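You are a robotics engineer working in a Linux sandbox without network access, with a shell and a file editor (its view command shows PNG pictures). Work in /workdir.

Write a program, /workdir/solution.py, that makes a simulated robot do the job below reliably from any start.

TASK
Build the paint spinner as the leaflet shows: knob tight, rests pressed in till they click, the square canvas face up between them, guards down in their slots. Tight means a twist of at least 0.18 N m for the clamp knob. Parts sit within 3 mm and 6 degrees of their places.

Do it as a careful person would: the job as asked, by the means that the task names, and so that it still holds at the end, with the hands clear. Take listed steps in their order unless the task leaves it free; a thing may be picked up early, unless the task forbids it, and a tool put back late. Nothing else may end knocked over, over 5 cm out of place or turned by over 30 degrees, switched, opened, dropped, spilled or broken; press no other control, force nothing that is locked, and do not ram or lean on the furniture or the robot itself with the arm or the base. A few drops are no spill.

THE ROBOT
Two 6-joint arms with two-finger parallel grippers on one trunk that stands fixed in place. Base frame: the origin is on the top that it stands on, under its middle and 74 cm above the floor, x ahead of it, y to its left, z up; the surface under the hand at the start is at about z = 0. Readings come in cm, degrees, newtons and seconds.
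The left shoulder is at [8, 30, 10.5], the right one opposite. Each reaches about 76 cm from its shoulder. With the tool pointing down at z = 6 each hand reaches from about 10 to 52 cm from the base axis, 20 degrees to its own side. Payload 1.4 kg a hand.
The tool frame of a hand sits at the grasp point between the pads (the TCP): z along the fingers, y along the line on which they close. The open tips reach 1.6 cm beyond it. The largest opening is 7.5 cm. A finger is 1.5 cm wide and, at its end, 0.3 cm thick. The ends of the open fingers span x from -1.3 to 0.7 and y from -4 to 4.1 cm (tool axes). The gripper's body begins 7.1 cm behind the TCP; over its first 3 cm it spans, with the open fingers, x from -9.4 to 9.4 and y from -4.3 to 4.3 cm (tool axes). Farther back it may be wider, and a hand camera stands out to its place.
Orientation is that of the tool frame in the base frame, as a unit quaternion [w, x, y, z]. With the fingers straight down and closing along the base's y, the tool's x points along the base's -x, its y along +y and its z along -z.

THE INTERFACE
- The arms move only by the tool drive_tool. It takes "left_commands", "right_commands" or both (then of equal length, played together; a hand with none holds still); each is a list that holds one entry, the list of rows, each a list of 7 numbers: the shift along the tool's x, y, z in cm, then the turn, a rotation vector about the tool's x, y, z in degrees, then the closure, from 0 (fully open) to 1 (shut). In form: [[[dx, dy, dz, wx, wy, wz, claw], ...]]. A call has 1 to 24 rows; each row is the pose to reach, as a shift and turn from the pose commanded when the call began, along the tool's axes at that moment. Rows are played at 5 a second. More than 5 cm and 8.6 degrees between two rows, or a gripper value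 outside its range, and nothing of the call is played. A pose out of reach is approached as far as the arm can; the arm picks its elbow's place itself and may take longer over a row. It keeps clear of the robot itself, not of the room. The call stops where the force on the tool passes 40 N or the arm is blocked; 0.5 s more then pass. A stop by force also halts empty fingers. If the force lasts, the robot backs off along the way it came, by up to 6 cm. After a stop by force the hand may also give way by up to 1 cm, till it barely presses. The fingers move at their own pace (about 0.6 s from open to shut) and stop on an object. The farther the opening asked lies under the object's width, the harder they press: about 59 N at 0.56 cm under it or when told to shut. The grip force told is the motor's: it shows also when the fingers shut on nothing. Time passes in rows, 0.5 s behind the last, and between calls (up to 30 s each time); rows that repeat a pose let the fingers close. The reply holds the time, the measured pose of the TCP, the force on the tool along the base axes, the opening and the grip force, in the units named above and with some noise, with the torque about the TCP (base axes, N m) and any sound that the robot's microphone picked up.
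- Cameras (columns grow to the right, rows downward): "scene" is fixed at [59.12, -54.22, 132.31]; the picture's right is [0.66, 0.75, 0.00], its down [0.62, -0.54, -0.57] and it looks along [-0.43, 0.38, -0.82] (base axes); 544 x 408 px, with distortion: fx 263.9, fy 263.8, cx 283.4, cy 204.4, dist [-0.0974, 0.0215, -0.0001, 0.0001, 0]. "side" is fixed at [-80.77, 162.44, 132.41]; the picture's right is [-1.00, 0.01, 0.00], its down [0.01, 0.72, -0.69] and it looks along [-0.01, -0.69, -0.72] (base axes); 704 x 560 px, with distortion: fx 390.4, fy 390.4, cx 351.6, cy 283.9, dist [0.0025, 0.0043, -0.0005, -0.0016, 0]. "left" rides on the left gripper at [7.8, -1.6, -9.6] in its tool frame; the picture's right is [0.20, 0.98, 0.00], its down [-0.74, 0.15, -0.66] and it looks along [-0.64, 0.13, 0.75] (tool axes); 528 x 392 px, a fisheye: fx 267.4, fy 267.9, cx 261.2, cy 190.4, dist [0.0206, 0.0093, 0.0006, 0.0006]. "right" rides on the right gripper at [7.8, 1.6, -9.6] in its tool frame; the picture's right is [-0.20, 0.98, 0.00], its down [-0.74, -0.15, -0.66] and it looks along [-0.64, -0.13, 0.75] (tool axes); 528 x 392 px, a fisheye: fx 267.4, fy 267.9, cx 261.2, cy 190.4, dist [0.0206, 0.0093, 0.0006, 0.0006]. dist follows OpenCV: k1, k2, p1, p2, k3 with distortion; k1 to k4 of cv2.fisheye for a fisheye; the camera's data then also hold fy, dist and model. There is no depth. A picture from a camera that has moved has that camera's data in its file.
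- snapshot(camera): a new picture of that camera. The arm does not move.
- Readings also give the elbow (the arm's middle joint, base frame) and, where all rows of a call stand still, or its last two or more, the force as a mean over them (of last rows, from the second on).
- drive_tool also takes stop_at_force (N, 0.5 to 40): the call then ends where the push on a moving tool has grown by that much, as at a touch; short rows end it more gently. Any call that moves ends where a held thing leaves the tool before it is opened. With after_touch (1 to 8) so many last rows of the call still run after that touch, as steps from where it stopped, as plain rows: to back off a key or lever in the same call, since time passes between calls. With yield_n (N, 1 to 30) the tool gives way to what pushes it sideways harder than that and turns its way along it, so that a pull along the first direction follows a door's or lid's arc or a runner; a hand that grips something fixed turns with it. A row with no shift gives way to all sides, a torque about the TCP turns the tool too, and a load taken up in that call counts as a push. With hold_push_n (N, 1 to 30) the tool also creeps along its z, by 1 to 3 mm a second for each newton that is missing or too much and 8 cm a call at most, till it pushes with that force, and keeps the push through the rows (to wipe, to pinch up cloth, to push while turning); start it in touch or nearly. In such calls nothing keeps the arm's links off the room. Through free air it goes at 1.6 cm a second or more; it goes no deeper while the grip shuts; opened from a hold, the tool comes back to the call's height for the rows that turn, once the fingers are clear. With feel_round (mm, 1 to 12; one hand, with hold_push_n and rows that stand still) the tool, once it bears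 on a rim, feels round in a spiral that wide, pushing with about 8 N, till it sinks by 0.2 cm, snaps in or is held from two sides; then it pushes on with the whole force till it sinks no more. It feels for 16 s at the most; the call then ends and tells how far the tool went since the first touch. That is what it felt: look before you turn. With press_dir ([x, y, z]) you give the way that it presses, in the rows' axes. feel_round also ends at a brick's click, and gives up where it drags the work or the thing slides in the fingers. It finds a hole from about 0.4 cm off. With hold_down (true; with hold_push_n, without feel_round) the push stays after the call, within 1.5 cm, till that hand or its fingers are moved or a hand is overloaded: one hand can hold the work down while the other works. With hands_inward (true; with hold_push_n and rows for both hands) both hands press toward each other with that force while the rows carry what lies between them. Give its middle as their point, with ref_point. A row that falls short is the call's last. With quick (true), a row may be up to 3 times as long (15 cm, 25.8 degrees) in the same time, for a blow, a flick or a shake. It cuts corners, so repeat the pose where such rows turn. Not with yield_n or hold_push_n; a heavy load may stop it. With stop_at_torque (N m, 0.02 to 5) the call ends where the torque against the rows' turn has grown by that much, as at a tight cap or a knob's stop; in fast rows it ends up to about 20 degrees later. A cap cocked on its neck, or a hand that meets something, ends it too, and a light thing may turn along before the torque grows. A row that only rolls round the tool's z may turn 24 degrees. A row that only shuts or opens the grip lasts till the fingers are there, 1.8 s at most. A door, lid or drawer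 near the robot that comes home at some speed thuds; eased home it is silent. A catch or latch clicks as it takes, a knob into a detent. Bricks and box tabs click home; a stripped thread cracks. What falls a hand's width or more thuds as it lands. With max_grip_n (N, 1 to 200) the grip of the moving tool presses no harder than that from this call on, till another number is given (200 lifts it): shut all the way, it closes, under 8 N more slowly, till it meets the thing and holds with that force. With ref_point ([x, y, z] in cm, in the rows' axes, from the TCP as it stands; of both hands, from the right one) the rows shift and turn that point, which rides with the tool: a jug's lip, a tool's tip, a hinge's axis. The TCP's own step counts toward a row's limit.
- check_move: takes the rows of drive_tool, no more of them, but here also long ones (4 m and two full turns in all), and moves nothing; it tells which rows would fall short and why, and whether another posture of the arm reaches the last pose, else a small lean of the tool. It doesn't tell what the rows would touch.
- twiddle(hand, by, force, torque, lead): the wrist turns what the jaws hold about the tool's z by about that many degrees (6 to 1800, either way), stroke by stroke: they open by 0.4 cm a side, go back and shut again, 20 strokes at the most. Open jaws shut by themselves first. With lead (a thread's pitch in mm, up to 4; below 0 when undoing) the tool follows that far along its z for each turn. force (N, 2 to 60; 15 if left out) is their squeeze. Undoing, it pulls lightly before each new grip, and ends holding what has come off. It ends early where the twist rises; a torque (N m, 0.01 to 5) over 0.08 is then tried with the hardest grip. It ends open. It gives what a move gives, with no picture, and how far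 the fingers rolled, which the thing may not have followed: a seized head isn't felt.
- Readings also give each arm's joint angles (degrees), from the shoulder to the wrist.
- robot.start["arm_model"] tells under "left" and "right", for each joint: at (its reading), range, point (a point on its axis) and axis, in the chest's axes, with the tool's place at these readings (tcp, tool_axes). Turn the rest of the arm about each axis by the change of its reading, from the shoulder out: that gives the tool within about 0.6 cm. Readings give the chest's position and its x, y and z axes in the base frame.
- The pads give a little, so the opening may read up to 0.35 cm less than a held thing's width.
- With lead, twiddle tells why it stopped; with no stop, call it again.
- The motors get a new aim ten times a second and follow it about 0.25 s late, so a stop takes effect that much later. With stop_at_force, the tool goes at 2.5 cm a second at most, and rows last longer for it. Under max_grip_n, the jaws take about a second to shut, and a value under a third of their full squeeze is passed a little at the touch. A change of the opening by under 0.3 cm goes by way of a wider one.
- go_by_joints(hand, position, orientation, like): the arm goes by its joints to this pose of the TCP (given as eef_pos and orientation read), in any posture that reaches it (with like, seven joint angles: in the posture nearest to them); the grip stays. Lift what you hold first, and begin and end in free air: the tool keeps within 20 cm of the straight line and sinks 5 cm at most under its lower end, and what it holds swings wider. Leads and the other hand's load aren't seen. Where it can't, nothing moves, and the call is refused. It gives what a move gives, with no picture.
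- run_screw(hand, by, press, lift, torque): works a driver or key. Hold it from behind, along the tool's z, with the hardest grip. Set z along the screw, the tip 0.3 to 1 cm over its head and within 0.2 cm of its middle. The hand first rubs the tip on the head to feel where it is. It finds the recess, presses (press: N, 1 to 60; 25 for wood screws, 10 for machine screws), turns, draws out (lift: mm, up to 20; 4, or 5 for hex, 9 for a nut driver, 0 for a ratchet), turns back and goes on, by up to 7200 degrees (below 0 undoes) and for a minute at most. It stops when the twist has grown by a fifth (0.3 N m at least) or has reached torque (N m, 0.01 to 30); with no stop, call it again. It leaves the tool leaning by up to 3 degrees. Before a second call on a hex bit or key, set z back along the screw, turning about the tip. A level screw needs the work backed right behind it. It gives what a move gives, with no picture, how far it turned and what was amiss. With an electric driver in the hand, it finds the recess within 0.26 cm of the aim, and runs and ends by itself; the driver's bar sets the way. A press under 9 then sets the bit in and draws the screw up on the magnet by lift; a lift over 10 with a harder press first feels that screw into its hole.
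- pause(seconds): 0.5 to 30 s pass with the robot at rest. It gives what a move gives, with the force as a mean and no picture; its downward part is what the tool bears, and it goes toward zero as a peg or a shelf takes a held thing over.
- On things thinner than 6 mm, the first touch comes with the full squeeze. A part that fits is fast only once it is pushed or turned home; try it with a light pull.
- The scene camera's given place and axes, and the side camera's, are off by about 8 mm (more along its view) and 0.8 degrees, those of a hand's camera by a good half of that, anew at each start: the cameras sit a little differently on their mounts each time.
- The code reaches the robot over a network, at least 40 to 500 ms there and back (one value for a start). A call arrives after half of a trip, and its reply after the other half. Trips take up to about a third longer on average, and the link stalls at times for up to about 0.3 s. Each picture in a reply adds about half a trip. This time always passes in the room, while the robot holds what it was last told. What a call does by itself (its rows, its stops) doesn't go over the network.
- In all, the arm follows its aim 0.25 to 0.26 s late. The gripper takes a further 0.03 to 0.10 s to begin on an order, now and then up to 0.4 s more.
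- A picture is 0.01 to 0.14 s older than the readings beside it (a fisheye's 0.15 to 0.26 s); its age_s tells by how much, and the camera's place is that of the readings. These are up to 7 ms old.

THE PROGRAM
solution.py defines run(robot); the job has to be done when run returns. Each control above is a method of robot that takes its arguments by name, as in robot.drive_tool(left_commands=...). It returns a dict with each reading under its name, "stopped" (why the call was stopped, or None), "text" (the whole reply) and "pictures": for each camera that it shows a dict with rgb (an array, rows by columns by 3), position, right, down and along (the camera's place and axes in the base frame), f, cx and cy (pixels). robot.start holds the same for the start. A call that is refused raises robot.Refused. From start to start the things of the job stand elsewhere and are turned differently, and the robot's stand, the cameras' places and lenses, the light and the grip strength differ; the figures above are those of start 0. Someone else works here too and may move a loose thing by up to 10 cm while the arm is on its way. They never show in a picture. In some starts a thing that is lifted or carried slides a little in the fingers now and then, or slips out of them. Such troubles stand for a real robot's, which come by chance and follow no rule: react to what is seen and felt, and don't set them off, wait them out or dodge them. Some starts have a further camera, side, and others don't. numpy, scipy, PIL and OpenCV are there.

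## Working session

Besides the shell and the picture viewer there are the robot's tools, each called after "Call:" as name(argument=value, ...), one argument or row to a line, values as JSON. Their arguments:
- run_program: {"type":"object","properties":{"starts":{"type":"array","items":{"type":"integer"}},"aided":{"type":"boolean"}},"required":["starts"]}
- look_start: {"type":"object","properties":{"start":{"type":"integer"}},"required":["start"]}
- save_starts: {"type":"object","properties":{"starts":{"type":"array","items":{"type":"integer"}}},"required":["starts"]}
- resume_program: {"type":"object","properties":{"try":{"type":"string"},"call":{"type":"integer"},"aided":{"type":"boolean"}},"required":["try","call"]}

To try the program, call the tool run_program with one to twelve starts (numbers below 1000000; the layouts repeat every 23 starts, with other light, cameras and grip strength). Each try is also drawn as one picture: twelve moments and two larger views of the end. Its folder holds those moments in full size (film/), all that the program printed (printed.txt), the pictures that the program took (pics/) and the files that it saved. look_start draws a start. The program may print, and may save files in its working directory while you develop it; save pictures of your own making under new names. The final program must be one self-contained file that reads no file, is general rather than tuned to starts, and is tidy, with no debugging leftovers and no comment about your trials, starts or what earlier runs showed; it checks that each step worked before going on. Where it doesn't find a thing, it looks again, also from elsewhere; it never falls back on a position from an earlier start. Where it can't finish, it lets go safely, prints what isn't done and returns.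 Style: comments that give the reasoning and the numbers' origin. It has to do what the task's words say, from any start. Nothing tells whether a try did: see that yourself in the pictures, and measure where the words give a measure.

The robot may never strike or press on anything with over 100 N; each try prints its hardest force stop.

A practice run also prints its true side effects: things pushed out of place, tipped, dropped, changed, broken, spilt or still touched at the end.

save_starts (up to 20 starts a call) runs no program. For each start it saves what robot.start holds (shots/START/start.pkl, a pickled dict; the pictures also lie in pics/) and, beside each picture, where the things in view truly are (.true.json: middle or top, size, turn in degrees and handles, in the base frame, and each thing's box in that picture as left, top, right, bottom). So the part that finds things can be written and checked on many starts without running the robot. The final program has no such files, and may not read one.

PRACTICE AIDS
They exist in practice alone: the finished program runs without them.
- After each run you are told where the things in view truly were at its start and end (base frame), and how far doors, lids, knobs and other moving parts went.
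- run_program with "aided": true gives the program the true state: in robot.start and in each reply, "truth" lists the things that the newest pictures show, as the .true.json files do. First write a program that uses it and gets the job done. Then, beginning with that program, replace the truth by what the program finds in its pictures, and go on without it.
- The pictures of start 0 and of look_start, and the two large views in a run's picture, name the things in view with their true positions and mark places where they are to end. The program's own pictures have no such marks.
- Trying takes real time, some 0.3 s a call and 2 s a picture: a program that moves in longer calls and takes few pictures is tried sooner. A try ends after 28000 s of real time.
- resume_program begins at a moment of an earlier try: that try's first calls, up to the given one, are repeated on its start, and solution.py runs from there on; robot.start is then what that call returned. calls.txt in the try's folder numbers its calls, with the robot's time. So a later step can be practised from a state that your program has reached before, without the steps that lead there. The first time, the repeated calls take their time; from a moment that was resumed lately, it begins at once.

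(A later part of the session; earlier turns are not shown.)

```bash
cd /workdir && cat dev/src/10_*.py dev/src/20_*.py
```

```text
"""Builds the paint spinner: bearing, spacer, bearing, hub, black arm, orange arm,
knob, four rests, canvas, four guards.

Lengths are in cm, angles in degrees and forces in newtons, in the robot's base frame.
"""
import contextlib
import functools
import heapq
import itertools

import cv2
import numpy as np
from scipy import ndimage
from scipy.optimize import least_squares
from scipy.spatial.distance import cdist
from scipy.spatial.transform import Rotation

UP = np.array([0.0, 0.0, 1.0])


class Trouble(Exception):
    """A step did not work; the text says what was seen or felt."""


class Lost(Trouble):
    """A part is not where it was: it has been moved, or has slipped from the fingers."""


class OutOfReach(Trouble):
    """The robot would not go all the way to a pose."""


# ---------------------------------------------------------------- geometry
# A pose is a 4 x 4 matrix. All helpers take stacks of them as well.

def turn(axis, angle):
    """The pose that turns about coordinate axis 0, 1 or 2."""
    a = np.radians(angle)
    pose = np.zeros(np.shape(a) + (4, 4)) + np.eye(4)
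    i, j = (axis + 1) % 3, (axis + 2) % 3
    pose[..., i, i] = pose[..., j, j] = np.cos(a)
    pose[..., j, i] = np.sin(a)
    pose[..., i, j] = -np.sin(a)
    return pose


def shift(vector):
    pose = np.zeros(np.shape(vector)[:-1] + (4, 4)) + np.eye(4)
    pose[..., :3, 3] = vector
    return pose


def twist(six):
    """The pose made of a shift and a rotation vector."""
    pose = shift(six[:3])
    pose[:3, :3] = cv2.Rodrigues(np.radians(six[3:]))[0]
    return pose


def untwist(pose):
    return np.r_[pose[:3, 3], Rotation.from_matrix(pose[:3, :3]).as_rotvec(degrees=True)]


def inverse(pose):
    return np.linalg.inv(pose)


def place(pose, points):
    """Points given in the frame of a pose, in the frame around it."""
    if np.ndim(points) == 1:
        return pose[..., :3, :3] @ np.asarray(points, float) + pose[..., :3, 3]
    return points @ np.swapaxes(pose[..., :3, :3], -1, -2) + pose[..., None, :3, 3]


def norm(vectors):
    return np.sqrt(np.einsum("...i,...i", vectors, vectors))


def unit(vectors):
    return vectors / (norm(vectors)[..., None] + 1e-12)


def wrap(angle, period=360):
    return (angle + period / 2) % period - period / 2


def heading(vector):
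    return np.degrees(np.arctan2(vector[..., 1], vector[..., 0]))


def tilt(pose):
    """How far the z axis of a pose is from straight up."""
    return np.degrees(np.arccos(np.clip(pose[..., 2, 2], -1, 1)))


def upright(point, yaw=0.0):
    return shift(point) @ turn(2, yaw)


def flattened(pose):
    """The upright pose on the bench under a pose."""
    return upright(pose[:3, 3] * [1, 1, 0], heading(pose[:3, 0]))


def between(a, b, share):
    return a @ twist(share * untwist(inverse(a) @ b))


def grid(*axes):
    """All combinations of the values given, one in each row."""
    return np.stack(np.meshgrid(*axes, indexing="ij"), -1).reshape(-1, len(axes)).astype(float)


def hand_down(yaw, lean=0.0, toward=0.0):
    """The tool pointing down, its camera facing `yaw`, then leant to point `toward`."""
    return turn(2, toward) @ turn(1, -lean) @ turn(2, yaw - toward) @ turn(1, 180)


def solve(residuals, start, rounds=6):
    """Gauss-Newton steps; returns the solution and its information matrix."""
    x = np.array(start, float)
    for _ in range(rounds):
        r = residuals(x)
        jac = np.array([residuals(x + 1e-4 * e) - r for e in np.eye(len(x))]).T / 1e-4
        step = np.linalg.lstsq(jac, -r, rcond=None)[0]
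        x += step
        if np.abs(step).max() < 2e-3:
            break
    return x, jac.T @ jac


class Solid:
    """A box or an upright cylinder about the origin of a pose, to be kept clear of."""

    def __init__(self, pose, half, is_round=False):
        self.pose, self.half, self.is_round = pose, np.array(half, float), is_round
        self.inward = inverse(pose)

    @classmethod
    def spanning(cls, low, high, frame=np.eye(4)):
        low, high = np.array(low, float), np.array(high, float)
        return cls(frame @ shift((low + high) / 2), np.abs(high - low) / 2)

    def distance(self, points):
        x, y, z = np.abs(np.moveaxis(place(self.inward, points), -1, 0))
        beyond = [np.sqrt(x * x + y * y) - self.half[0]] if self.is_round else [x - self.half[0], y - self.half[1]]
        beyond.append(z - self.half[2])
        return np.sqrt(sum(np.maximum(d, 0) ** 2 for d in beyond)) + np.minimum(functools.reduce(np.maximum, beyond), 0)

    def hides(self, eye, points):
        a = place(self.inward, eye)
        d = place(self.inward, points) - a + 1e-9
        near, far = (-self.half - a) / d, (self.half - a) / d
        enter, leave = np.minimum(near, far).max(-1), np.maximum(near, far).min(-1)
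        return (enter < leave) & (enter < 1) & (leave > 0)


# -------------------------------------------------------------- kinematics
# The links are those of robot.start["arm_model"], with its idle third joint left out
# and the left arm's mirrored joints counted in the sense of the right arm's.

SIDE = {"left": 1, "right": -1}
LINKS = np.array([[6, 0, 10.5], [2, 0, 0], [0, 0, 26.404], [24.5, 0, 6], [0, 0, -7.4], [0, 0, 0]])
SHOULDER_Y = 30.0
TCP = np.array([4.4, 0, 16.63])
Q_MIN = np.array([-148, -88, 2, -88, -88, -118.0])
Q_MAX = np.array([148, 118, 175, 88, 88, 118.0])


def chain(hand, q, link_errors=0.0):
    """The frames of the six joints and, last, that of the tool."""
    links = LINKS + link_errors
    turns = (turn(2, q[..., 0]), turn(1, q[..., 1]), turn(1, q[..., 2] - 90), turn(1, q[..., 3] - 90),
             turn(0, -q[..., 4]), turn(1, 180) @ turn(2, q[..., 5]))
    frames = [shift([0, SHOULDER_Y * SIDE[hand], 0])]
    for link, joint in zip(links, turns):
        frames.append(frames[-1] @ shift(link) @ joint)
    return frames[1:] + [frames[-1] @ shift(TCP)]


def joints_of(hand, pose):
    """The elbow-up joint angles that read as this tool pose; NaN out of reach."""
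    wrist = place(pose, -TCP) - LINKS[0] - [0, SHOULDER_Y * SIDE[hand], 0]
    swing = heading(wrist)
    local = turn(2, -swing) @ pose
    sideways = np.degrees(np.arcsin(np.clip(-local[..., 1, 2], -1, 1)))
    pitch = np.arctan2(-local[..., 0, 2], -local[..., 2, 2])
    rolled = turn(1, 180) @ turn(0, sideways) @ turn(1, -np.degrees(pitch)) @ local
    out = norm(wrist[..., :2]) - LINKS[1, 0] - LINKS[4, 2] * np.sin(pitch)
    high = wrist[..., 2] - LINKS[4, 2] * np.cos(pitch)
    upper, fore = norm(LINKS[2]), norm(LINKS[3])
    c = (out ** 2 + high ** 2 - upper ** 2 - fore ** 2) / (2 * upper * fore)
    bend = np.arccos(np.where(np.abs(c) <= 1, c, np.nan))
    shoulder = np.degrees(np.arctan2(out, high) - np.arctan2(fore * np.sin(bend), upper + fore * c))
    elbow = np.degrees(bend + np.arctan2(LINKS[3, 2], LINKS[3, 0]))
    return np.stack([swing, shoulder, elbow, np.degrees(pitch) + 180 - shoulder - elbow, sideways,
                     heading(rolled[..., :3, 0])], -1)


def sag(q):
    """How far gravity bends each joint beyond its reading: the moments of the links' weights (N m)
    times the joints' give (degrees to the N m), as fitted to hand-camera pictures."""
    upper, fore, wrist = np.radians(np.cumsum(q[..., 1:4], -1) - [0, 13.8, 0]).T
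    moments = np.cumsum([1.6 * np.sin(wrist), 5.1 * np.sin(fore), 8.6 * np.sin(upper)], 0)[::-1].T
    return moments * [0.046, 0.04, 0.19] @ np.eye(3, 6, 1)


def room_in_joints(q):
    """Degrees left to the nearest joint stop; negative out of reach."""
    return np.nan_to_num(np.minimum(q - Q_MIN, Q_MAX - q).min(-1), nan=-99)


@functools.lru_cache(maxsize=None)
def hand_balls(hand, opening):
    """The hand as balls (x, y, z, radius) in the tool frame: the two wedge-shaped fingers (FINGER_EDGES,
    and a heel behind those) at one or several openings, the gripper's body, the camera and the wrist."""
    balls = []
    for z in (1.42, 0.7, -0.2, -1.2, -2.4, -3.6, -4.9, -6):
        r = np.interp(z, [-7, -4.9, -1.2, 1.4], [1.3, 1.2, 0.4, 0.18])
        back = np.interp(z, [-6, -4.9, 1.4], [-9.8, -6.5, -0.75])
        for x in np.linspace(back + r, 0.58 - r, int((0.58 - back) / (0.7 + r)) + 1):
            balls += [(x, s * (width / 2 + r), z, r) for s, width in grid([-1, 1], np.unique(opening))]
    balls += [(x, y, -8.6, 1.6) for x, y in grid([-8, -5.6, -3.2, -0.8], [-2.8, 0, 2.8])]
    y = -1.6 * SIDE[hand]
    balls += [(7.9, y, -9.7, 2.3), (4.6, y / 2, -12.3, 1.5), (1.5, 0, -14, 1.5)]
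    balls += [(-4.4, 0, -12, 3.4), (-4.4, 0, -16.6, 4.4)]
    return np.array(balls)


# ------------------------------------------------------------------ an arm

# What is wrong with an arm's readings, as one vector: six joint offsets, a shift of each
# link (the first moves the whole arm) and the shift and turn of the camera on its mount.
# The spreads follow the task's figures: 2 to 6 degrees at the hand, 4 mm at the camera.
OFFSETS, LINK_ERRORS, MOUNT_ERROR = slice(0, 6), slice(6, 24), slice(24, 30)
ERROR_SPREAD = np.r_[0.4, 0.4, 0.6, 3, 2.5, 3, 0.9, 0.9, 0.25, [0.12] * 15, 0.45, 0.3, 0.45, [0.3] * 3]
# How far each joint trails its command by friction, in the direction that it last went.
FRICTION = np.array([0.1, 0.18, 0.15, 0.42, 0.45, 0.45])
# How far each joint gives way, in degrees to the N m, from its readings while the hand pushes.
GIVE = np.array([0.25, 0.26, 0.25, 2.1, 2.1, 2.1])
FULL_OPEN = 7.5
NO_LOAD = np.zeros((0, 4))
# The scene camera's mast stands on a round foot between the shoulders and leans back.
MAST = [Solid(shift(5 * UP), [5.5, 5.5, 5], True),
        Solid.spanning([-3.5, -3.5, 0], [3.5, 3.5, 90], shift(5 * UP) @ turn(1, -18))]


def camera_mount(hand):
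    """The hand camera in the tool frame, as the task gives it (right, down, along)."""
    s = SIDE[hand]
    pose = shift([7.82, -1.62 * s, -9.6])
    axes = [[0.2029 * s, -0.7388, -0.6427], [0.9792, 0.153 * s, 0.1332 * s], [0, -0.6564, 0.7544]]
    pose[:3, :3] = Rotation.from_matrix(axes).as_matrix()
    return pose


class Arm:
    """Moves one arm by true poses: its readings are corrected by `errors`."""

    def __init__(self, robot, hand, solids):
        self.robot, self.hand, self.solids = robot, hand, solids
        self.other, self.parked, self.coarse, self.caution = None, None, [None], 0.0
        self.errors = np.zeros(len(ERROR_SPREAD))
        self.colour_cast = np.zeros(2)
        self.foot = LINKS[0] * [1, 0, 0] + [0, SHOULDER_Y * SIDE[hand], 0]
        self.load = NO_LOAD
        self.is_busy = self.is_adrift = self.heard_click = False
        self.opening = FULL_OPEN
        self.take_readings(robot.start)
        self.read_mount = inverse(chain(hand, self.q)[-1]) @ pose_of_picture(robot.start["pictures"][hand])
        self.command = self.aim = self.q
        self.last_way = np.zeros(6)
        self.droop = np.zeros(6)

    # Readings and model

    def take_readings(self, reply):
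        self.reply = reply
        a, s = reply[self.hand + "_joint angles"], -SIDE[self.hand]
        rough = np.array([s * a[0], a[1], a[3], a[4], s * (a[5] - 90), s * a[6]])
        # The angles come rounded to 0.1 degree; the finer position makes up for that.
        tip = np.array(reply[self.hand + "_eef_pos"])
        self.q = solve(lambda q: np.r_[(q - rough) / 0.03, (chain(self.hand, q)[-1][:3, 3] - tip) / 0.01],
                       rough, 1)[0]
        self.width = reply[self.hand + "_grip_width"]
        self.force = np.array(reply.get(self.hand + "_mean force", reply[self.hand + "_wrist_force"]))
        self.torque = np.array(reply[self.hand + "_wrist_torque"])
        self.heard_click |= "snap" in reply["text"] or "click" in reply["text"]

    def frames(self, q, errors=None):
        e = self.errors if errors is None else errors
        return chain(self.hand, q + e[OFFSETS] + sag(q), e[LINK_ERRORS].reshape(6, 3))

    def tool(self, q=None):
        return self.frames(self.q if q is None else q)[-1]

    def mount(self, errors=None):
        return camera_mount(self.hand) @ twist((self.errors if errors is None else errors)[MOUNT_ERROR])

    def joints_for(self, pose):
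        """The readings at which the tool truly has this pose."""
        back = shift(-self.errors[LINK_ERRORS][:3])
        wanted = joints_of(self.hand, back @ pose)
        q = wanted - self.errors[OFFSETS] - sag(wanted)
        return q + wanted - joints_of(self.hand, back @ self.tool(q))

    def jacobian(self, q, point=(0, 0, 0)):
        """How a point of the tool moves, in cm for a degree of each joint."""
        here = place(self.tool(q), np.array(point))
        return (place(self.tool(q + 0.01 * np.eye(6)), np.array(point)) - here).T / 0.01

    # Keeping clear

    def balls(self, q, opening=None, load=None, as_read=False):
        """Centres and radii of balls that cover upper arm and forearm (12), the fifth joint's motor,
        which stands out 10 cm in front of the wrist (2), then hand and load."""
        f = chain(self.hand, q) if as_read else self.frames(q)
        held = np.vstack([hand_balls(self.hand, max(self.width, self.opening) if opening is None else opening),
                          self.load if load is None else load])
        upper = np.outer(np.linspace(0.2, 1, 5), LINKS[2])
        fore = np.c_[np.linspace(0, 24.5, 7), np.zeros(7), np.full(7, 6.0)]
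        motor = np.array([[4, 0, -3.5], [7.3, 0, -7.4]])
        centres = np.concatenate([place(f[1], upper), place(f[2], fore), place(f[3], motor), place(f[6], held[:, :3])], -2)
        return centres, np.r_[4, 3.6, 3.6, 4.2, 5.5, 5.2, 4.6, 3.6, 3.4, 3.4, 3.8, 4.6, 4, 4.4, held[:, 3]]

    def trunk(self, q):
        """Foot, shoulder and upper arm as boxes, fitted to the answers of check_move."""
        f = chain(self.hand, q)
        return [Solid(shift(self.foot), [1.65, 9.1, 4.3]), Solid(f[0] @ shift([-1.5, 0, -2.5]), [3.9, 2.2, 6.5]),
                Solid(f[1] @ shift(13 * UP), [2.4, 1.5, 15])]

    def leeway(self, q, opening, other_q):
        """How far the hand is from where the robot, going by its readings, refuses to come nearer to
        itself. Against the robot's own shapes the large balls are 1 cm too large."""
        centres, radii = self.balls(q, opening, NO_LOAD, as_read=True)
        centres, radii = centres[..., 11:, :], (radii - (radii > 1.4))[11:]
        middle = centres.reshape(-1, 3).mean(0)
        extent = norm(centres - middle).max() + 10
        kept_off = [(solid, margin) for solids, margin in ((self.other.trunk(other_q), 2.7), (MAST, 1.8))
                    for solid in solids if solid.distance(middle) < extent] + [(solid, 2.2) for solid in self.trunk(q)]
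        return np.min([(solid.distance(centres) - radii).min(-1) - margin for solid, margin in kept_off], 0) - self.caution

    def clearance(self, q, opening=None, load=None, ignore=(), other_q=None):
        """The least distance to the room, the parts and the robot, with the other arm at `other_q` or where it is."""
        is_in_reach, q = room_in_joints(q) > 0.7, np.nan_to_num(q)
        other_q = self.other.q if other_q is None else other_q
        centres, radii = self.balls(q, opening, load)
        gaps = self.leeway(q, opening, other_q)
        middle = centres[..., 12:, :].reshape(-1, 3).mean(0)
        extent = (norm(centres - middle) + radii)[centres[..., 2] - radii < 20].max(initial=0)
        for name, solid in self.solids.items():
            is_near = solid.half.max() > 15 or solid.distance(middle) < extent + 5
            if is_near and not name.startswith(tuple(ignore)):
                gaps = np.minimum(gaps, (solid.distance(centres) - radii).min(-1))
        if "other arm" not in ignore:
            gaps = np.minimum(gaps, self.other.gap_to(centres, radii, other_q))
        # With the wrist over the shoulder's axis, the robot may swing the whole arm round.
        wrist = place(turn(2, -q[..., 0]), chain(self.hand, q)[5][..., None, :3, 3] - self.foot)
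        return np.where(is_in_reach & (wrist[..., 0, 0] > 10), gaps, -99)

    def gap_to(self, centres, radii, q=None):
        """The distance from this arm, taken as fewer and larger balls, to the other arm's balls."""
        q = self.q if q is None else q
        if self.coarse[0] is not q:
            own, sizes = self.balls(q)
            kept = []
            for i in np.argsort(-sizes):
                if np.all(norm(own[i] - own[kept]) + sizes[i] > np.maximum(sizes[kept], 1.0) + 0.5):
                    kept.append(i)
            self.coarse = q, own[kept], np.maximum(sizes[kept], 1.0) + 0.5
        _, own, sizes = self.coarse
        gaps = cdist(centres.reshape(-1, 3), own) - sizes
        return (gaps.min(1).reshape(centres.shape[:-1]) - radii).min(-1)

    def hides(self, eye, points):
        """Whether this arm is in the way between the other hand's camera and each point."""
        centres, radii = self.balls(self.q, self.width, NO_LOAD)
        if norm(centres - eye).min() < 3:
            return np.zeros(len(points), bool)
        rays, offsets = unit(points - eye), centres - eye
        along = np.clip(rays @ offsets.T, 0, norm(points - eye)[:, None] - 0.3)
        return (norm(offsets - along[..., None] * rays[:, None]) < radii + 0.3).any(1)

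    def find_way(self, goal, opening, margin, attempts=70):
        """Corners of a free way in joint space, from two trees grown toward each other, or None.
        Close to either end the way may be as near to things as that end is."""
        ends = np.array([self.aim, goal])
        end_tips = self.tool(ends)[:, :3, 3]
        end_gaps = np.array([self.clearance(np.clip(self.aim, Q_MIN + 1, Q_MAX - 1)) - 0.4,
                             self.clearance(goal, opening) - 0.15])

        def free(a, b):
            q = np.clip(np.linspace(a, b, int(np.abs(b - a).max() / 2.5) + 3), Q_MIN + 1, Q_MAX - 1)
            away = norm(self.tool(q)[:, None, :3, 3] - end_tips)
            gaps = self.clearance(q)
            if opening is not None:
                gaps = np.where(away[:, 0] < away[:, 1], gaps, self.clearance(q, opening))
            return np.all(gaps >= np.minimum(margin, (end_gaps + 0.2 * away).min(1)))

        rng = np.random.default_rng(attempts)
        trees = [[[ends[0]]], [[ends[1]]]]
        if free(*ends):
            return list(ends)
        for attempt in range(attempts):
            via = ends[0] + rng.uniform(-0.1, 1.1) * (ends[1] - ends[0])
            via += rng.normal([0, -8, -4, -10, 0, 0], np.array([5, 8, 8, 12, 10, 15]) * (1 + attempt % 100 / 20))
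            if attempt % 4 == 3:
                via = ends[attempt // 4 % 2] + rng.normal([0, -2, -3, -2, 0, 0], 4)
            via = np.clip(via, Q_MIN + 2, Q_MAX - 2)
            found = []
            for tree in trees:
                nearest = min(tree, key=lambda branch: norm(branch[-1] - via))
                for branch in [tree[0]] + [nearest] * (nearest is not tree[0]):
                    if free(branch[-1], via):
                        tree.append(branch + [via])
                        found.append(branch)
                        break
            if len(found) == 2:
                return found[0] + [via] + found[1][::-1]
        return None

    # Moving

    def send(self, commands, openings=None, **options):
        """Plays joint commands as rows. Returns whether a stop that `options` ask for ended them."""
        openings = np.broadcast_to(self.opening if openings is None else openings, len(commands))
        path = np.vstack([self.command, np.clip(commands, Q_MIN + 0.1, Q_MAX - 0.1)])
        counts = np.ceil(self.rows_needed(path, 4.7, 8.2) / (3 if "quick" in options else 1) + 1e-9).astype(int)
        commands = np.vstack([np.linspace(a, b, count + 1)[1:] for a, b, count in zip(path, path[1:], counts)])
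        openings = np.repeat(openings, counts)
        # Twenty rows of 8 degrees stay under the half turn that a rotation vector can hold.
        for first in range(0, len(commands), 20):
            part = commands[first:first + 20]
            self.take_readings(self.robot.drive_tool(**self.rows(part, openings[first:first + 20]), **options))
            stopped = self.reply["stopped"]
            if stopped:
                self.forget_command()
                if "left the tool" in stopped:
                    raise Lost(stopped)
                if not options.keys() & {"stop_at_force", "stop_at_torque", "feel_round"}:
                    raise Trouble(stopped)
                return True
            if "out of reach" in self.reply["text"]:
                self.forget_command()
                # A command that only lies a little beyond a joint's stop does no harm.
                if "would meet" in self.reply["text"] or np.abs(commands[-1] - self.q).max() > 6:
                    raise OutOfReach(f"the {self.hand} arm falls short of a pose")
        return False

    def rows(self, commands, openings):
        """Joint commands as an argument for drive_tool. The last one becomes the present command."""
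        poses = inverse(chain(self.hand, self.command)[-1]) @ chain(self.hand, commands)[-1]
        claws = np.clip(1 - np.array(openings) / FULL_OPEN, 0, 1)
        self.command, self.opening = commands[-1], float(openings[-1])
        return {self.hand + "_commands": [[[*untwist(pose).tolist(), float(claw)] for pose, claw in zip(poses, claws)]]}

    def rows_needed(self, path, step, angle):
        """For each leg of a path, how many rows of `step` cm and `angle` degrees it is long."""
        poses = chain(self.hand, path)[-1]
        moves = inverse(poses[:-1]) @ poses[1:]
        angles = np.degrees(Rotation.from_matrix(moves[:, :3, :3]).magnitude())
        return np.maximum(norm(moves[:, :3, 3]) / step, angles / angle)

    def forget_command(self):
        """After a stop the robot's command is known only roughly: from the readings and what the hand bears."""
        self.aim, self.last_way, self.droop, self.is_adrift = self.q, np.zeros(6), np.zeros(6), True
        self.command = self.q + self.pushing(-self.force)

    def pushing(self, force):
        """What to add to the joints' commands for the fingertips to push with this force."""
        return GIVE * np.degrees(force @ self.jacobian(self.aim, UP)) / 100

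    def follow(self, path, rest=0, openings=None, **options):
        """Goes through joint angles, leading each joint by its friction so that it keeps up."""
        commands = []
        for q in path:
            self.last_way = np.clip(self.last_way + (q - self.aim) / 0.08, -1, 1)
            self.aim = q
            commands.append(q + self.droop + FRICTION * self.last_way)
        return self.send(np.array(commands + commands[-1:] * rest), openings, **options)

    def paced(self, path, step):
        """Rows along a finely sampled path, at most `step` cm or 7 degrees each, eased at both ends."""
        rows = np.maximum(self.rows_needed(path, step, min(6.8, 4 * step)), np.abs(np.diff(path, axis=0)).max(1) / 10)
        done = np.r_[0, np.cumsum(rows + 1e-9)]
        pace = np.r_[0.35, 0.7, np.ones(max(0, int(np.ceil(done[-1] - 2)))), 0.65, 0.3]
        at = np.cumsum(pace) / pace.sum() * done[-1]
        return np.stack([np.interp(at, done, joint) for joint in path.T], -1)

    def travel(self, goal, opening=None, rest=0, then=(), requests=2):
        """Goes to joint angles by a free way. The other arm is asked to fold up if it is near
        them or near the postures to follow, or if no roomy way works at once."""
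        if self.is_adrift:
            self.accept_position()
        if self.other.gap_to(*self.balls(np.array([goal, *then]))).min() < 3:
            self.other.park(requests - 1)
        for margin, attempts in ((2.5, 60), (2.5, 70), (1.2, 150), (0.4, 400)):
            way = self.find_way(goal, opening, margin, attempts)
            try:
                if way:
                    return self.pass_along(way, opening, rest)
            except OutOfReach:
                self.accept_position()
                self.caution += 0.4
            self.other.park(requests - 1)
        raise OutOfReach(f"there is no free way for the {self.hand} arm")

    def pass_along(self, way, opening, rest):
        """Slower with a load, so that it keeps its seat. The fingers go to their new opening where they have most room."""
        rows = self.paced(np.vstack([np.linspace(a, b, 30) for a, b in zip(way, way[1:])]), 2.8 if len(self.load) else 4.0)
        if opening is not None:
            room = self.clearance(rows, tuple(np.linspace(self.width, opening, 5).round(1))).clip(max=2)
            room = ndimage.minimum_filter1d(room, 4, origin=-2)
            opening = np.where(np.arange(len(rows) + rest) < room.argmax(), self.opening, opening)
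        self.follow(rows, rest, opening)

    def park(self, requests=1):
        """Folds the arm up, unless it holds something."""
        if requests >= 0 and not self.is_busy and not len(self.load) and np.abs(self.aim - self.parked).max() > 3:
            self.travel(self.parked, requests=requests)

    def straight(self, pose, step=1.0, rest=0, opening=None, **options):
        """Takes the tool to a pose along a line."""
        start = self.tool(self.aim)
        path = self.joints_for(np.array([between(start, pose, s) for s in np.linspace(0, 1, 13)]))
        if room_in_joints(path).min() < -3:
            raise Trouble(f"a straight move leaves the {self.hand} arm's reach")
        return self.follow(self.paced(path, step), rest, opening, **options)

    def settle(self, pose, point=(0, 0, 0), within=0.06, rounds=4):
        """Brings a point of the tool over where it would be at `pose`, going by the readings.
        The three big joints stick and jump on small steps, so the wrist does the last 4 mm."""
        point = np.array(point, float)
        for _ in range(rounds):
            miss = place(pose, point) - place(self.tool(), point)
            if norm(miss[:2]) < within and abs(miss[2]) < 0.3:
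                break
            jac, step = self.jacobian(self.q, point), np.zeros(6)
            if norm(miss[:2]) > 0.4 or abs(miss[2]) > 0.3:
                step[:3] = np.linalg.solve(jac[:, :3], miss)
            else:
                use = jac[:2, 3:5]
                step[3:5] = np.linalg.solve(use.T @ use + 0.004 * np.eye(2), use.T @ miss[:2])
                step[np.abs(step) * norm(jac[:2].T) < 0.03] = 0
            self.accept_position()
            self.follow(np.linspace(self.q, self.q + step, 4)[1:], 2)
        self.accept_position()

    def accept_position(self):
        """In free air, puts what the arm is off its aim down to droop, which later moves make up for.
        After a stop it is put down to the command instead, since only friction parts that from the readings."""
        if self.is_adrift:
            self.command, self.droop, self.is_adrift = self.q + FRICTION * self.last_way, np.zeros(6), False
        else:
            self.droop = np.clip(self.droop + self.aim - self.q, -4, 4)
        self.aim = self.q

    def ease(self):
        """Takes the push off the hand, so that it does not jump when the fingers open."""
        self.aim, self.last_way = self.q, np.zeros(6)
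        self.follow([self.q], 1)

    def retreat(self, distance, rise=0.0):
        """Draws the hand back along its fingers, and upward, as far as reach and room allow."""
        shares = np.linspace(0, 1, 9)[:, None] * UP
        tools = shift(rise * shares) @ self.tool(self.aim) @ shift(-distance * shares)
        gaps = self.clearance(self.joints_for(tools), self.opening)
        gaps -= min(gaps[0], 0.3)
        last = np.flatnonzero((gaps >= 0) & (np.minimum.accumulate(gaps) > -0.6))[-1]
        if last:
            self.straight(tools[last], 0.8, 2)
        self.accept_position()

    def grip(self, opening, force=200):
        self.send(np.array([self.command] * 2), opening, max_grip_n=force)
        return self.width

    def look(self):
        """A picture from this hand. It is 0.2 s old, about the age of the last readings, so its
        joint angles are taken as the mean of those and the ones that come with it."""
        picture = self.robot.snapshot(camera=self.hand)["pictures"][self.hand]
        q = joints_of(self.hand, pose_of_picture(picture) @ inverse(self.read_mount))
        return self.view_of(picture, (q + self.q) / 2 if np.abs(q - self.q).max() < 0.5 else q)

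    def view_of(self, picture, q):
        return View(picture, self, q)
```

```bash
cd /workdir && cat dev/src/60_*.py
```

```text
# ---------------------------------------------------------------- handling

# The last 2.8 cm of a finger's gripping face, as points (x, z) of the tool frame.
PAD = grid(np.arange(-3, 0.56, 0.05), np.arange(-1.2, 1.61, 0.05))
PAD = PAD[PAD[:, 0] > -0.72 - 0.89 * (1.4 - PAD[:, 1]).clip(0)]
# How far the fingers reach down a part's sides: to 1.5 mm and more above its underside.
BITE = {BEARING: 0.66, SPACER: 1.1, HUB: 1.9, BLACK_ARM: 0.95, ORANGE_ARM: 0.95, KNOB: 1.4, REST: 1.25, GUARD: 2.6}
# From how far the hand comes in, and goes out, along its fingers.
APPROACH = {CANVAS: 4.6, GUARD: 4.0}
# The height of the point that meets the pin or the hole first.
MOUTH = {ORANGE_ARM: 0.6, REST: -0.9}


def symmetries(kind):
    return turn(2, np.arange(0, 360, 15 if kind.is_round else 360 / kind.turns))


def close_up(kind):
    return {GUARD: GUARD_FACE, HUB: HUB_BODY}.get(kind, kind)


def grip_width(kind):
    return kind.size[2 if kind is CANVAS else 1]


def side_grasps(kind, cants=(0,)):
    """Tool poses that grip a part across its y axis, and what speaks against each. The tool may
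    lean about that axis, since the wrist's stop rules out an upright tool far from the shoulder.
    Beside something tall it may also be canted sideways; the part then tips as the fingers shut."""
    options = []
    # An arm is held beside its notch, where the other arm is to lie, best with the notch in view.
    places = {0: 0} if kind.is_round else {3: 0, 4.5: 0.4, 6.2: 1, 7.5: 2, -3.4: 1.5, -5.5: 2, -7.4: 3}
    if kind is GUARD:
        places = {x: (x / 7) ** 2 for x in np.arange(-9.6, 9.7, 1.6)}
    for lean in range(-84, 91, 6):
        tool = hand_down(0, lean)
        pad = PAD @ tool[:3, [0, 2]].T
        low = pad[:, 2].min()
        offset = [-pad[pad[:, 2] < low + BITE[kind], 0].mean(), 0, kind.size[2] - BITE[kind] - low]
        if kind.is_round and not -36 <= lean <= 48:
            offset = kind.middle - place(tool, [-0.15, 0, 1.1])
        options += [(shift([x, 0, 0]) @ shift(offset) @ tool, cost + ((lean - 6) / (45 if kind is GUARD else 22)) ** 2)
                    for x, cost in places.items()]
    tools, costs = map(np.array, zip(*options))
    raised = [shift(abs(cant) / 130 * kind.size[1] * UP) @ tools for cant in cants]
    canted = [shift(kind.middle) @ turn(0, cant) @ shift(-kind.middle) @ each for cant, each in zip(cants, raised)]
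    return np.vstack(canted), np.vstack(raised), np.vstack(raised), np.ravel([costs + abs(cant) / 4 for cant in cants])


def canvas_grasps():
    """The canvas is wider than the hand opens, so it is gripped by its thickness, beside the middle
    of an edge, where a rest will be. Near the bench the hand has to dip; the canvas then tips by as
    much when the fingers shut. Where it has to dip over the rests too, the far edge is set down first."""
    options = []
    for side, (along, slant), roll, dip, last_dip in itertools.product(
            (-1, 1), [(4, -15), (4, 0), (4.2, 15), (4.6, 30), (5.1, 45)], (-90, 90), range(4, 25, 4), (0, 2.5, 5, 8)):
        at = upright([-5.1, side * along, 0.9], -side * slant)
        taking, holding, leaving = (at @ hand_down(0, 90 - d) @ turn(2, roll) @ shift([0.6, 0, -0.3]) for d in (dip, 0, last_dip))
        rests = place(leaving @ inverse(holding) @ symmetries(CANVAS), [6.35, 0, 0])
        options.append((taking, holding, shift(-rests[:, 2].min() * UP) @ leaving, (dip / 12) ** 2 + (last_dip / 4) ** 2))
    return map(np.array, zip(*options))


class Seat:
    """Where a part may end: `places` in the frame of the bench under its `carrier` (a built-in thing, or else
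    the base), what speaks against each, and the `depth` that it slides down from where it first meets it."""

    def __init__(self, bench, carrier, places, depth, costs=0.0, is_final=True):
        self.bench, self.carrier, self.places, self.depth = bench, carrier, places.reshape(-1, 4, 4), depth
        self.costs, self.is_final = np.zeros(len(self.places)) + costs, is_final

    @property
    def frame(self):
        return flattened(self.carrier.pose) if self.carrier else self.bench.base


class Hold:
    """How a part is to be taken and where to, and then how it sits in the hand. `taking`, `holding` and
    `leaving` are the tool's poses relative to the part before the grip, in it and after it."""

    def __init__(self, arm, thing, source, grasp, opening, way_out, seat, spot, cost):
        self.arm, self.thing, self.kind, self.source = arm, thing, thing.kind, source
        self.taking, self.holding, self.leaving = grasp
        self.opening, self.way_out, self.seat, self.spot, self.cost = opening, way_out, seat, spot, cost
        self.in_tool = inverse(self.holding)
        self.in_camera = inverse(arm.mount()) @ self.in_tool
        self.mouth = MOUTH.get(self.kind, 0) * UP

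    @property
    def pose(self):
        return self.arm.tool() @ self.in_tool

    @property
    def goal(self):
        """The part's pose when the fingers are to open."""
        return self.seat.frame @ self.spot @ self.leaving @ inverse(self.holding)

    @property
    def height(self):
        return place(self.pose, self.mouth)[2] - place(self.goal, self.mouth)[2]

    def tool_at(self, height):
        return shift(height * UP) @ self.goal @ inverse(self.in_tool)


class Hands(Bench):
    """Takes parts up, carries them and brings them over their places."""

    def strain(self, arm, tools, opening, ignore=()):
        """What speaks against each series of tool poses: joints near their stops, things near the
        hand. At a series' first pose the fingertips may all but touch the ground."""
        q = arm.joints_for(tools)
        # A straight arm has no reach to spare for corrections, so the elbow's stop is taken to be at 25 degrees.
        room = np.minimum(room_in_joints(q), np.nan_to_num(q[..., 2] - 25)).min(-1)
        costs, good = np.full(room.shape, np.inf), np.flatnonzero(room > 2)
        for first in range(0, len(good), 200):
            some = good[first:first + 200]
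            gaps = arm.clearance(q.reshape(room.size, -1, 6)[some], opening, NO_LOAD, ["clutter", *ignore],
                                 None if arm.other.is_busy else arm.other.parked)
            costs.flat[some] = np.where(gaps.min(1) > 0.05, 3 * ramp(gaps[:, 1:].min(1), 0.7, 0) ** 2, np.inf)
        return costs + 2 * ramp(room, 9, 2) ** 2 + (np.nan_to_num(q[..., 0, 4:] / [80, 200]) ** 2).sum(-1)

    def way_out(self, thing):
        """The shift that frees a part: straight up, or aslant from under an overhang."""
        if thing.kind is GUARD:
            return (POST_TOP if thing.is_built_in else 5) * UP
        balls, lift = thing.kind.balls(), 3.0
        ways = np.array([UP] + [hand_down(0, 180 - slant, yaw)[:3, 2] for slant, yaw in grid([30, 55], range(0, 360, 30))])
        points = place(thing.pose, balls[:, :3]) + ways[:, None, None] * lift * np.array([0.55, 0.8, 1])[:, None, None]
        gaps = np.min([solid.distance(points) - balls[:, 3] for name, solid in self.solids.items()
                       if not name.startswith((thing.name, "clutter", "stand"))], 0).min((1, 2))
        return lift * ways[0 if gaps[0] > 0.35 else gaps.argmax()]

    def plan_hold(self, thing, seat, arms=None, cants=(0,)):
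        """The best way to take a thing so that the same hand can lower it into its seat, or None."""
        kind, best, back = thing.kind, None, shift(-APPROACH.get(thing.kind, 3.0) / 2 * UP)
        taking, holding, leaving, costs = canvas_grasps() if kind is CANVAS else side_grasps(kind, cants)
        sources = thing.pose @ symmetries(kind)
        if kind.reversible and tilt(thing.pose) > 60:
            sources = np.vstack([sources, kind.turned_over(sources)])
        width, way_out = grip_width(kind), self.way_out(thing)
        for arm in arms or (self.right, self.left):
            at = seat.frame @ seat.places[:, None] @ leaving
            series = [at, shift(0.6 * UP) @ at, at @ back @ back, shift((seat.depth + 2.5) * UP) @ at]
            placing = self.strain(arm, np.stack(series, 2), width + 1, [thing.name]) + seat.costs[:, None]
            # The right hand does the work where it can, so that the left one is free to watch.
            later = placing.min(0) + costs + (arm is self.left and kind is not GUARD)
            usable = np.flatnonzero(later < min(later.min() + 9, best.cost if best else np.inf))
            for spare, cost in ((2.2, 0), (1.1, 0.6), (0.6, 2)) if len(usable) else ():
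                if best and best.cost < later.min() + cost:
                    break
                at = sources[:, None] @ taking[usable]
                series = [at, shift(0.6 * UP * (kind is not CANVAS)) @ at, at @ back, at @ back @ back]
                total = self.strain(arm, np.stack(series, 2), width + spare) + later[usable] + cost
                for tool in thing.bad_grasps:
                    total += 5 * ramp(norm((at - tool)[..., :3, :3]).max(-1), 0.7, 0.2)
                top, eyes = place(thing.pose, 2 * kind.middle), (at @ arm.mount())[..., :3, 3]
                total += 2 * np.any([solid.hides(top, eyes) for solid in self.screens(thing.name)], 0)
                good = np.isfinite(total)
                lifted = shift(np.outer([0, 0.2, 0.6, 1], way_out)) @ at[good][:, None]
                total[good] += 0.5 * self.strain(arm, lifted, width - 0.3, [thing.name])
                i, j = np.unravel_index(total.argmin(), total.shape)
                if total[i, j] < (best.cost if best else np.inf):
                    k = usable[j]
                    best = Hold(arm, thing, sources[i], (taking[k], holding[k], leaving[k]), width + spare, way_out,
                                seat, seat.places[placing[:, k].argmin()], total[i, j])
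        return best

    def sight_loose(self, hold, reach):
        """Where the part lies as this hand's camera sees it, which cancels the errors of the hand's pose.
        One that something hides is taken to lie where it was last seen."""
        kind, view, screens = close_up(hold.kind), hold.arm.look(), self.screens(hold.thing.name)
        traced = trace(kind, hold.source, view, 1, screens)
        if traced is None or traced[-1] < 0.25 * kind.is_round:
            return
        slant = 0.02 if tilt(hold.source) < 5 else 2
        spread = [0.5, 0.5, 0.15 if slant < 1 else 0.5, slant + (kind is GUARD_FACE), slant, 0.01 if kind.is_round else 3]
        pose, score = fit_near(kind, hold.source, [view], spread, reach, screens, 0.8)
        # One picture tells little of the distance, so the part is slid along the line of sight to its known height.
        sight = place(pose, kind.middle) - view.eye
        if slant > 1:
            pose = shift(sight * (place(hold.source, kind.middle) - view.eye - sight)[2] / sight[2]) @ pose
        note('sight', kind.name, score, pose[:3, 3] - hold.source[:3, 3])
        if score < (0.36 if kind is HUB_BODY else 0.28):
            raise Lost(f"the {kind.name} is no longer where it was")
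        hold.source = pose

    def take(self, hold):
        arm, kind, width = hold.arm, hold.kind, grip_width(hold.kind)
        tool = hold.source @ hold.taking
        arm.travel(arm.joints_for(tool @ shift(-APPROACH.get(kind, 3.0) * UP)), hold.opening, 3, [arm.joints_for(tool)])
        arm.accept_position()
        self.sight_loose(hold, 0.5)
        for _ in range(3):
            tool = hold.source @ hold.taking
            arm.straight(tool, 0.7, 3)
            arm.settle(tool, UP, 0.1, 2)
            self.sight_loose(hold, 0.25)
            if norm(place(hold.source @ hold.taking, UP) - place(arm.tool(), UP)) < 0.25:
                break
        found = inverse(hold.source) @ arm.tool()
        if kind is CANVAS:
            arm.straight(shift(-8 * tool[2, 2] * UP) @ arm.tool(arm.aim), 0.4, 2, 0, max_grip_n=10)
        if abs(arm.grip(0, 50) - width + 0.1) > 0.4:
            raise Lost(f"the fingers shut to {arm.width} cm on the {kind.name}")
        # The pads centre the part and square it between them; along them it stays as it was found.
        off = untwist(inverse(hold.taking) @ found) * [1, 0, 1, 0, 1, 0]
        hold.in_tool = inverse(hold.holding @ twist(off))
        hold.in_camera = inverse(arm.mount()) @ hold.in_tool
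        note('gripped', arm.width, off)
        self.put(hold.thing, None)
        balls = kind.balls()
        arm.load = np.c_[place(hold.in_tool, balls[:, :3]), balls[:, 3]]
        arm.straight(shift(hold.way_out) @ arm.tool(arm.aim), 0.8, 1)
        self.check_grip(hold)

    @staticmethod
    def check_grip(hold):
        if abs(hold.arm.width - grip_width(hold.kind) + 0.1) > min(0.4, grip_width(hold.kind) / 2):
            raise Lost(f"the {hold.kind.name} has slipped from the fingers")

    def look_at_base(self, arm):
        """A picture from this hand and one from the other."""
        return [self.anchored(each.look()) for each in (arm, arm.other)]

    def anchored(self, view):
        """Sets a picture's camera pose right by the marks on the tray, if it shows enough of them."""
        sighting = sight_base(view, self.base)
        if not sighting:
            guess = guess_base(view)
            sighting = guess is not None and sight_base(view, flattened(guess), (1, 0.5), 7)
        if sighting:
            off = place(view.pose @ sighting.seen, MARK_POINTS) - place(self.base, MARK_POINTS)
            note('anchor', view.arm.hand, sighting.marks, off.mean(0))
            if norm(off[:, :2]).max() > 0.9 and sighting.marks >= 7:
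                self.move_base(view.pose @ sighting.seen)
            view.pose, view.doubt = self.base @ inverse(sighting.seen), 0.04
        return view

    def post_watcher(self, arm, points):
        """Puts a hand where its camera sees `points` past the other hand, and from another side than that does."""
        middle, screens = points.mean(0), self.screens() + [arm.other]
        marks = place(self.base, MARK_POINTS)
        other_sight = unit((arm.other.tool() @ arm.other.mount())[:3, 3] - middle)
        q, eyes = self.camera_postures(arm, middle, 24, 50)
        q, eyes = np.vstack([arm.q, q]), np.vstack([(arm.tool() @ arm.mount())[:3, 3], eyes])
        merit = (norm(np.cross(unit(eyes - middle), other_sight)) - norm(eyes - middle) / 40
                 - 0.7 * unit(eyes - middle)[:, 2] ** 2 - np.abs(q - arm.q).max(1) / 600
                 - 2 * ramp(arm.other.gap_to(*arm.balls(q)), 8, 3))
        merit[0] += 0.35
        for i, camera in enumerate(arm.tool(q) @ arm.mount()):
            shown = self.narrow_view[arm].shows(points, camera)
            sharp = ramp(self.sharpness(self.narrow_view[arm], camera, marks), 2.5, 5)
            for wanted, worth in ((points, 2 * shown), (marks, 1.2 * sharp)):
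                merit[i] += np.mean(worth * ~np.any([screen.hides(eyes[i], wanted) for screen in screens], 0))
        if merit.argmax():
            arm.travel(q[merit.argmax()], 0.5, 3)

    def fit_built(self, thing, pose, views, screens, reach=0.45):
        """Fits a built-in part that may have shifted or turned a little from `pose`."""
        kind = close_up(thing.kind)
        screens = [*screens, *self.screens(kind.name), *(self.solids[other.name] for other in self.built(KNOB, REST)
                                                         if other is not thing)]
        spread = [0.25, 0.25, *([0.04, 0.3, 0.3] if " arm" in kind.name else [0.2, 1, 1]), 0.01 if kind.is_round else 5]
        return fit_near(kind, pose, views, spread, reach, screens, 0.55 if reach else -1)

    def sight_held(self, hold, views):
        """Measures how the part sits in the hand; views[0] is that hand's own."""
        kind, start = close_up(hold.kind), views[0].pose @ hold.in_camera
        across = np.abs(hold.in_tool[1, :3])
        spread = np.r_[0.25 - 0.12 * across, 1 + 3 * across] * [1, 1, 1, 1, 1, 0.01 if kind.is_round else 1]
        pose, score = fit_part(kind, start, views, spread, (8, 5, 3, 2, 1.5), self.screens() + [hold.arm])
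        note('held', kind.name, score, untwist(inverse(start) @ pose), rel(self, pose), tell(hold.kind))
        hold.in_camera, hold.in_tool = inverse(views[0].pose) @ pose, inverse(hold.arm.tool()) @ pose
        return score

    def bring(self, hold, height):
        """Moves the held part through free air till its mouth is exactly over its place."""
        hold.arm.straight(hold.tool_at(height), 0.7, 3)
        hold.arm.settle(hold.tool_at(height), place(hold.in_tool, hold.mouth), 0.05)

    def slide(self, hold, height, step=0.4, **options):
        """Takes the held part straight down or up."""
        arm = hold.arm
        tool = arm.tool(arm.aim)
        way = place(hold.goal, hold.mouth) + height * UP - place(tool @ hold.in_tool, hold.mouth)
        stopped = arm.straight(shift(way) @ tool, step, 2, **options)
        note('slide', height, rel(self, hold.pose), sense(arm), tell(hold.kind))
        return stopped

    def move_cross(self, move):
        """Notes that the cross has moved, with all that is on it."""
        for thing in self.built(BLACK_ARM, ORANGE_ARM, KNOB, REST, CANVAS):
            self.put(thing, move @ thing.pose)

    def spin(self, angle):
        axis = shift(self.built(ORANGE_ARM)[0].pose[:3, 3])
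        self.move_cross(axis @ turn(2, angle) @ inverse(axis))

    def sight_cross(self, views, screens=()):
        """Follows the cross, which spins at a touch. The arm laid last shows best. The one under it
        lies square to it but for 2 degrees of play."""
        arms = self.built(ORANGE_ARM, BLACK_ARM) * (not self.built(CANVAS))
        for upper in arms[:1]:
            best, best_score = upper.pose, 0.3
            for angle in sorted(range(-88, 89, 8), key=abs):
                pose, score = self.fit_built(upper, upper.pose @ turn(2, angle), views, screens, 0 if angle else 0.45)
                if score - abs(angle) / 600 > best_score and norm((pose - self.base)[:2, 3]) < 0.9:
                    best, best_score = pose, score
                if best_score > 0.7 or self.left.is_busy or self.right.is_busy:
                    break
            note('cross', best_score, rel(self, best), tell(upper.kind))
            self.move_cross(flattened(best) @ inverse(flattened(upper.pose)))
        for lower in arms[1:]:
            square = min(arms[0].pose @ turn(2, [90, 270]), key=lambda pose: np.abs(pose - lower.pose).sum())
            pose, score = self.fit_built(lower, square, views, screens, 0)
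            off = untwist(inverse(square) @ pose)
            note('lower', score, rel(self, pose), tell(lower.kind))
            is_likely = score > 0.3 and norm(off[:2]) < 0.4 and abs(off[5]) < 3.5
            self.put(lower, shift(ARM_Z * UP) @ flattened(pose if is_likely else square))
        for rest in self.built(REST):
            self.put(rest, min(self.holes(), key=lambda hole: norm(hole[2][:3, 3] - rest.middle))[2])

    def holes(self):
        """The four places for rests: the arm, the turn to its end, and the pose there with x pointing outward."""
        return [(thing, end, flattened(thing.pose) @ turn(2, end) @ shift([HOLE_AT, 0, KNOB_Z]))
                for thing in self.built(ORANGE_ARM, BLACK_ARM) for end in (0, 180)]

    def carry(self, hold):
        """Carries the part over its place and posts the other hand to watch."""
        arm, corners = hold.arm, hold.kind.balls()[:, :3]
        arm.travel(arm.joints_for(hold.tool_at(hold.seat.depth + 2.5)), None, 2, [arm.joints_for(hold.tool_at(0))])
        self.check_grip(hold)
        arm.accept_position()
        if not arm.other.is_busy:
            self.post_watcher(arm.other, place(shift(-UP) @ hold.pose, self.rng.permutation(corners)[:16]))

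    def aim(self, hold):
        """Measures where the held part is, and the cross if it goes there. A hand that holds the cross
        sees little, so the other then goes by its own picture alone, which shows both."""
        is_alone = hold.arm.other.is_busy
        views = [hold.arm.look()] if is_alone else self.look_at_base(hold.arm)
        self.sight_held(hold, views)
        if hold.seat.carrier and (is_alone or hold.height > hold.seat.depth + 1.3):
            self.sight_cross(views, [hold.arm, Solid(hold.pose @ shift(hold.kind.middle), hold.kind.size / 2)])

    def hover(self, hold):
        """Brings the part to 3 mm over where it first meets its seat, measuring twice on the way."""
        for height in (0.55, 0.3):
            self.aim(hold)
            self.bring(hold, hold.seat.depth + height)

    @staticmethod
    def feel(hold):
        """Has a part that bears on a rim feel round for its way in. Returns whether it sank."""
        arm, before = hold.arm, hold.height
        down = -chain(arm.hand, arm.command)[-1][2, :3]
        arm.send(np.array([arm.command] * 2), hold_push_n=7, feel_round=4, press_dir=down.tolist())
        arm.forget_command()
        note('felt', hold.height - before, sense(arm), tell(hold.kind))
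        return hold.height < before - 0.3

    def insert(self, hold):
        """Lowers the part into its seat. It first goes 5.5 mm in, which makes about 8 N if it bears on the rim
        instead. Arm and fingers give by more than their readings tell, so cameras and force judge which it is."""
        depth = hold.seat.depth
        for _ in range(4):
            self.hover(hold)
            self.slide(hold, depth - 0.55)
            self.aim(hold)
            is_free = hold.height < depth - 0.3 and hold.arm.force[2] < 4.5
            for _ in range(3):
                if not (is_free or self.feel(hold) or hold.height < 0.25):
                    break
                self.slide(hold, -0.35, stop_at_force=12)
                if hold.height < 0.25:
                    return hold.arm.ease()
                is_free = False
            self.slide(hold, depth + 2, 0.7)
            hold.arm.accept_position()
        raise Trouble(f"the {hold.kind.name} does not go into its place")

    def set_down(self, hold):
        self.slide(hold, -0.25, 0.6, stop_at_force=10)
        hold.arm.ease()

    def let_go(self, hold):
        arm, kind = hold.arm, hold.kind
        arm.grip(grip_width(kind) + 1.2)
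        arm.load = NO_LOAD
        self.put(hold.thing, hold.seat.frame @ hold.spot)
        arm.retreat(APPROACH.get(kind, 3.0))

    def put_back(self, hold):
        """Returns a part that is in the hand to where it was taken from."""
        hold.seat = Seat(self, None, inverse(self.base) @ hold.source, hold.way_out[2] - 2.5, is_final=False)
        hold.spot, hold.leaving = hold.seat.places[0], hold.taking
        hold.arm.travel(hold.arm.joints_for(hold.tool_at(hold.way_out[2])), None, 2)
        self.bring(hold, hold.way_out[2] - 1)
        self.set_down(hold)
        self.let_go(hold)
```

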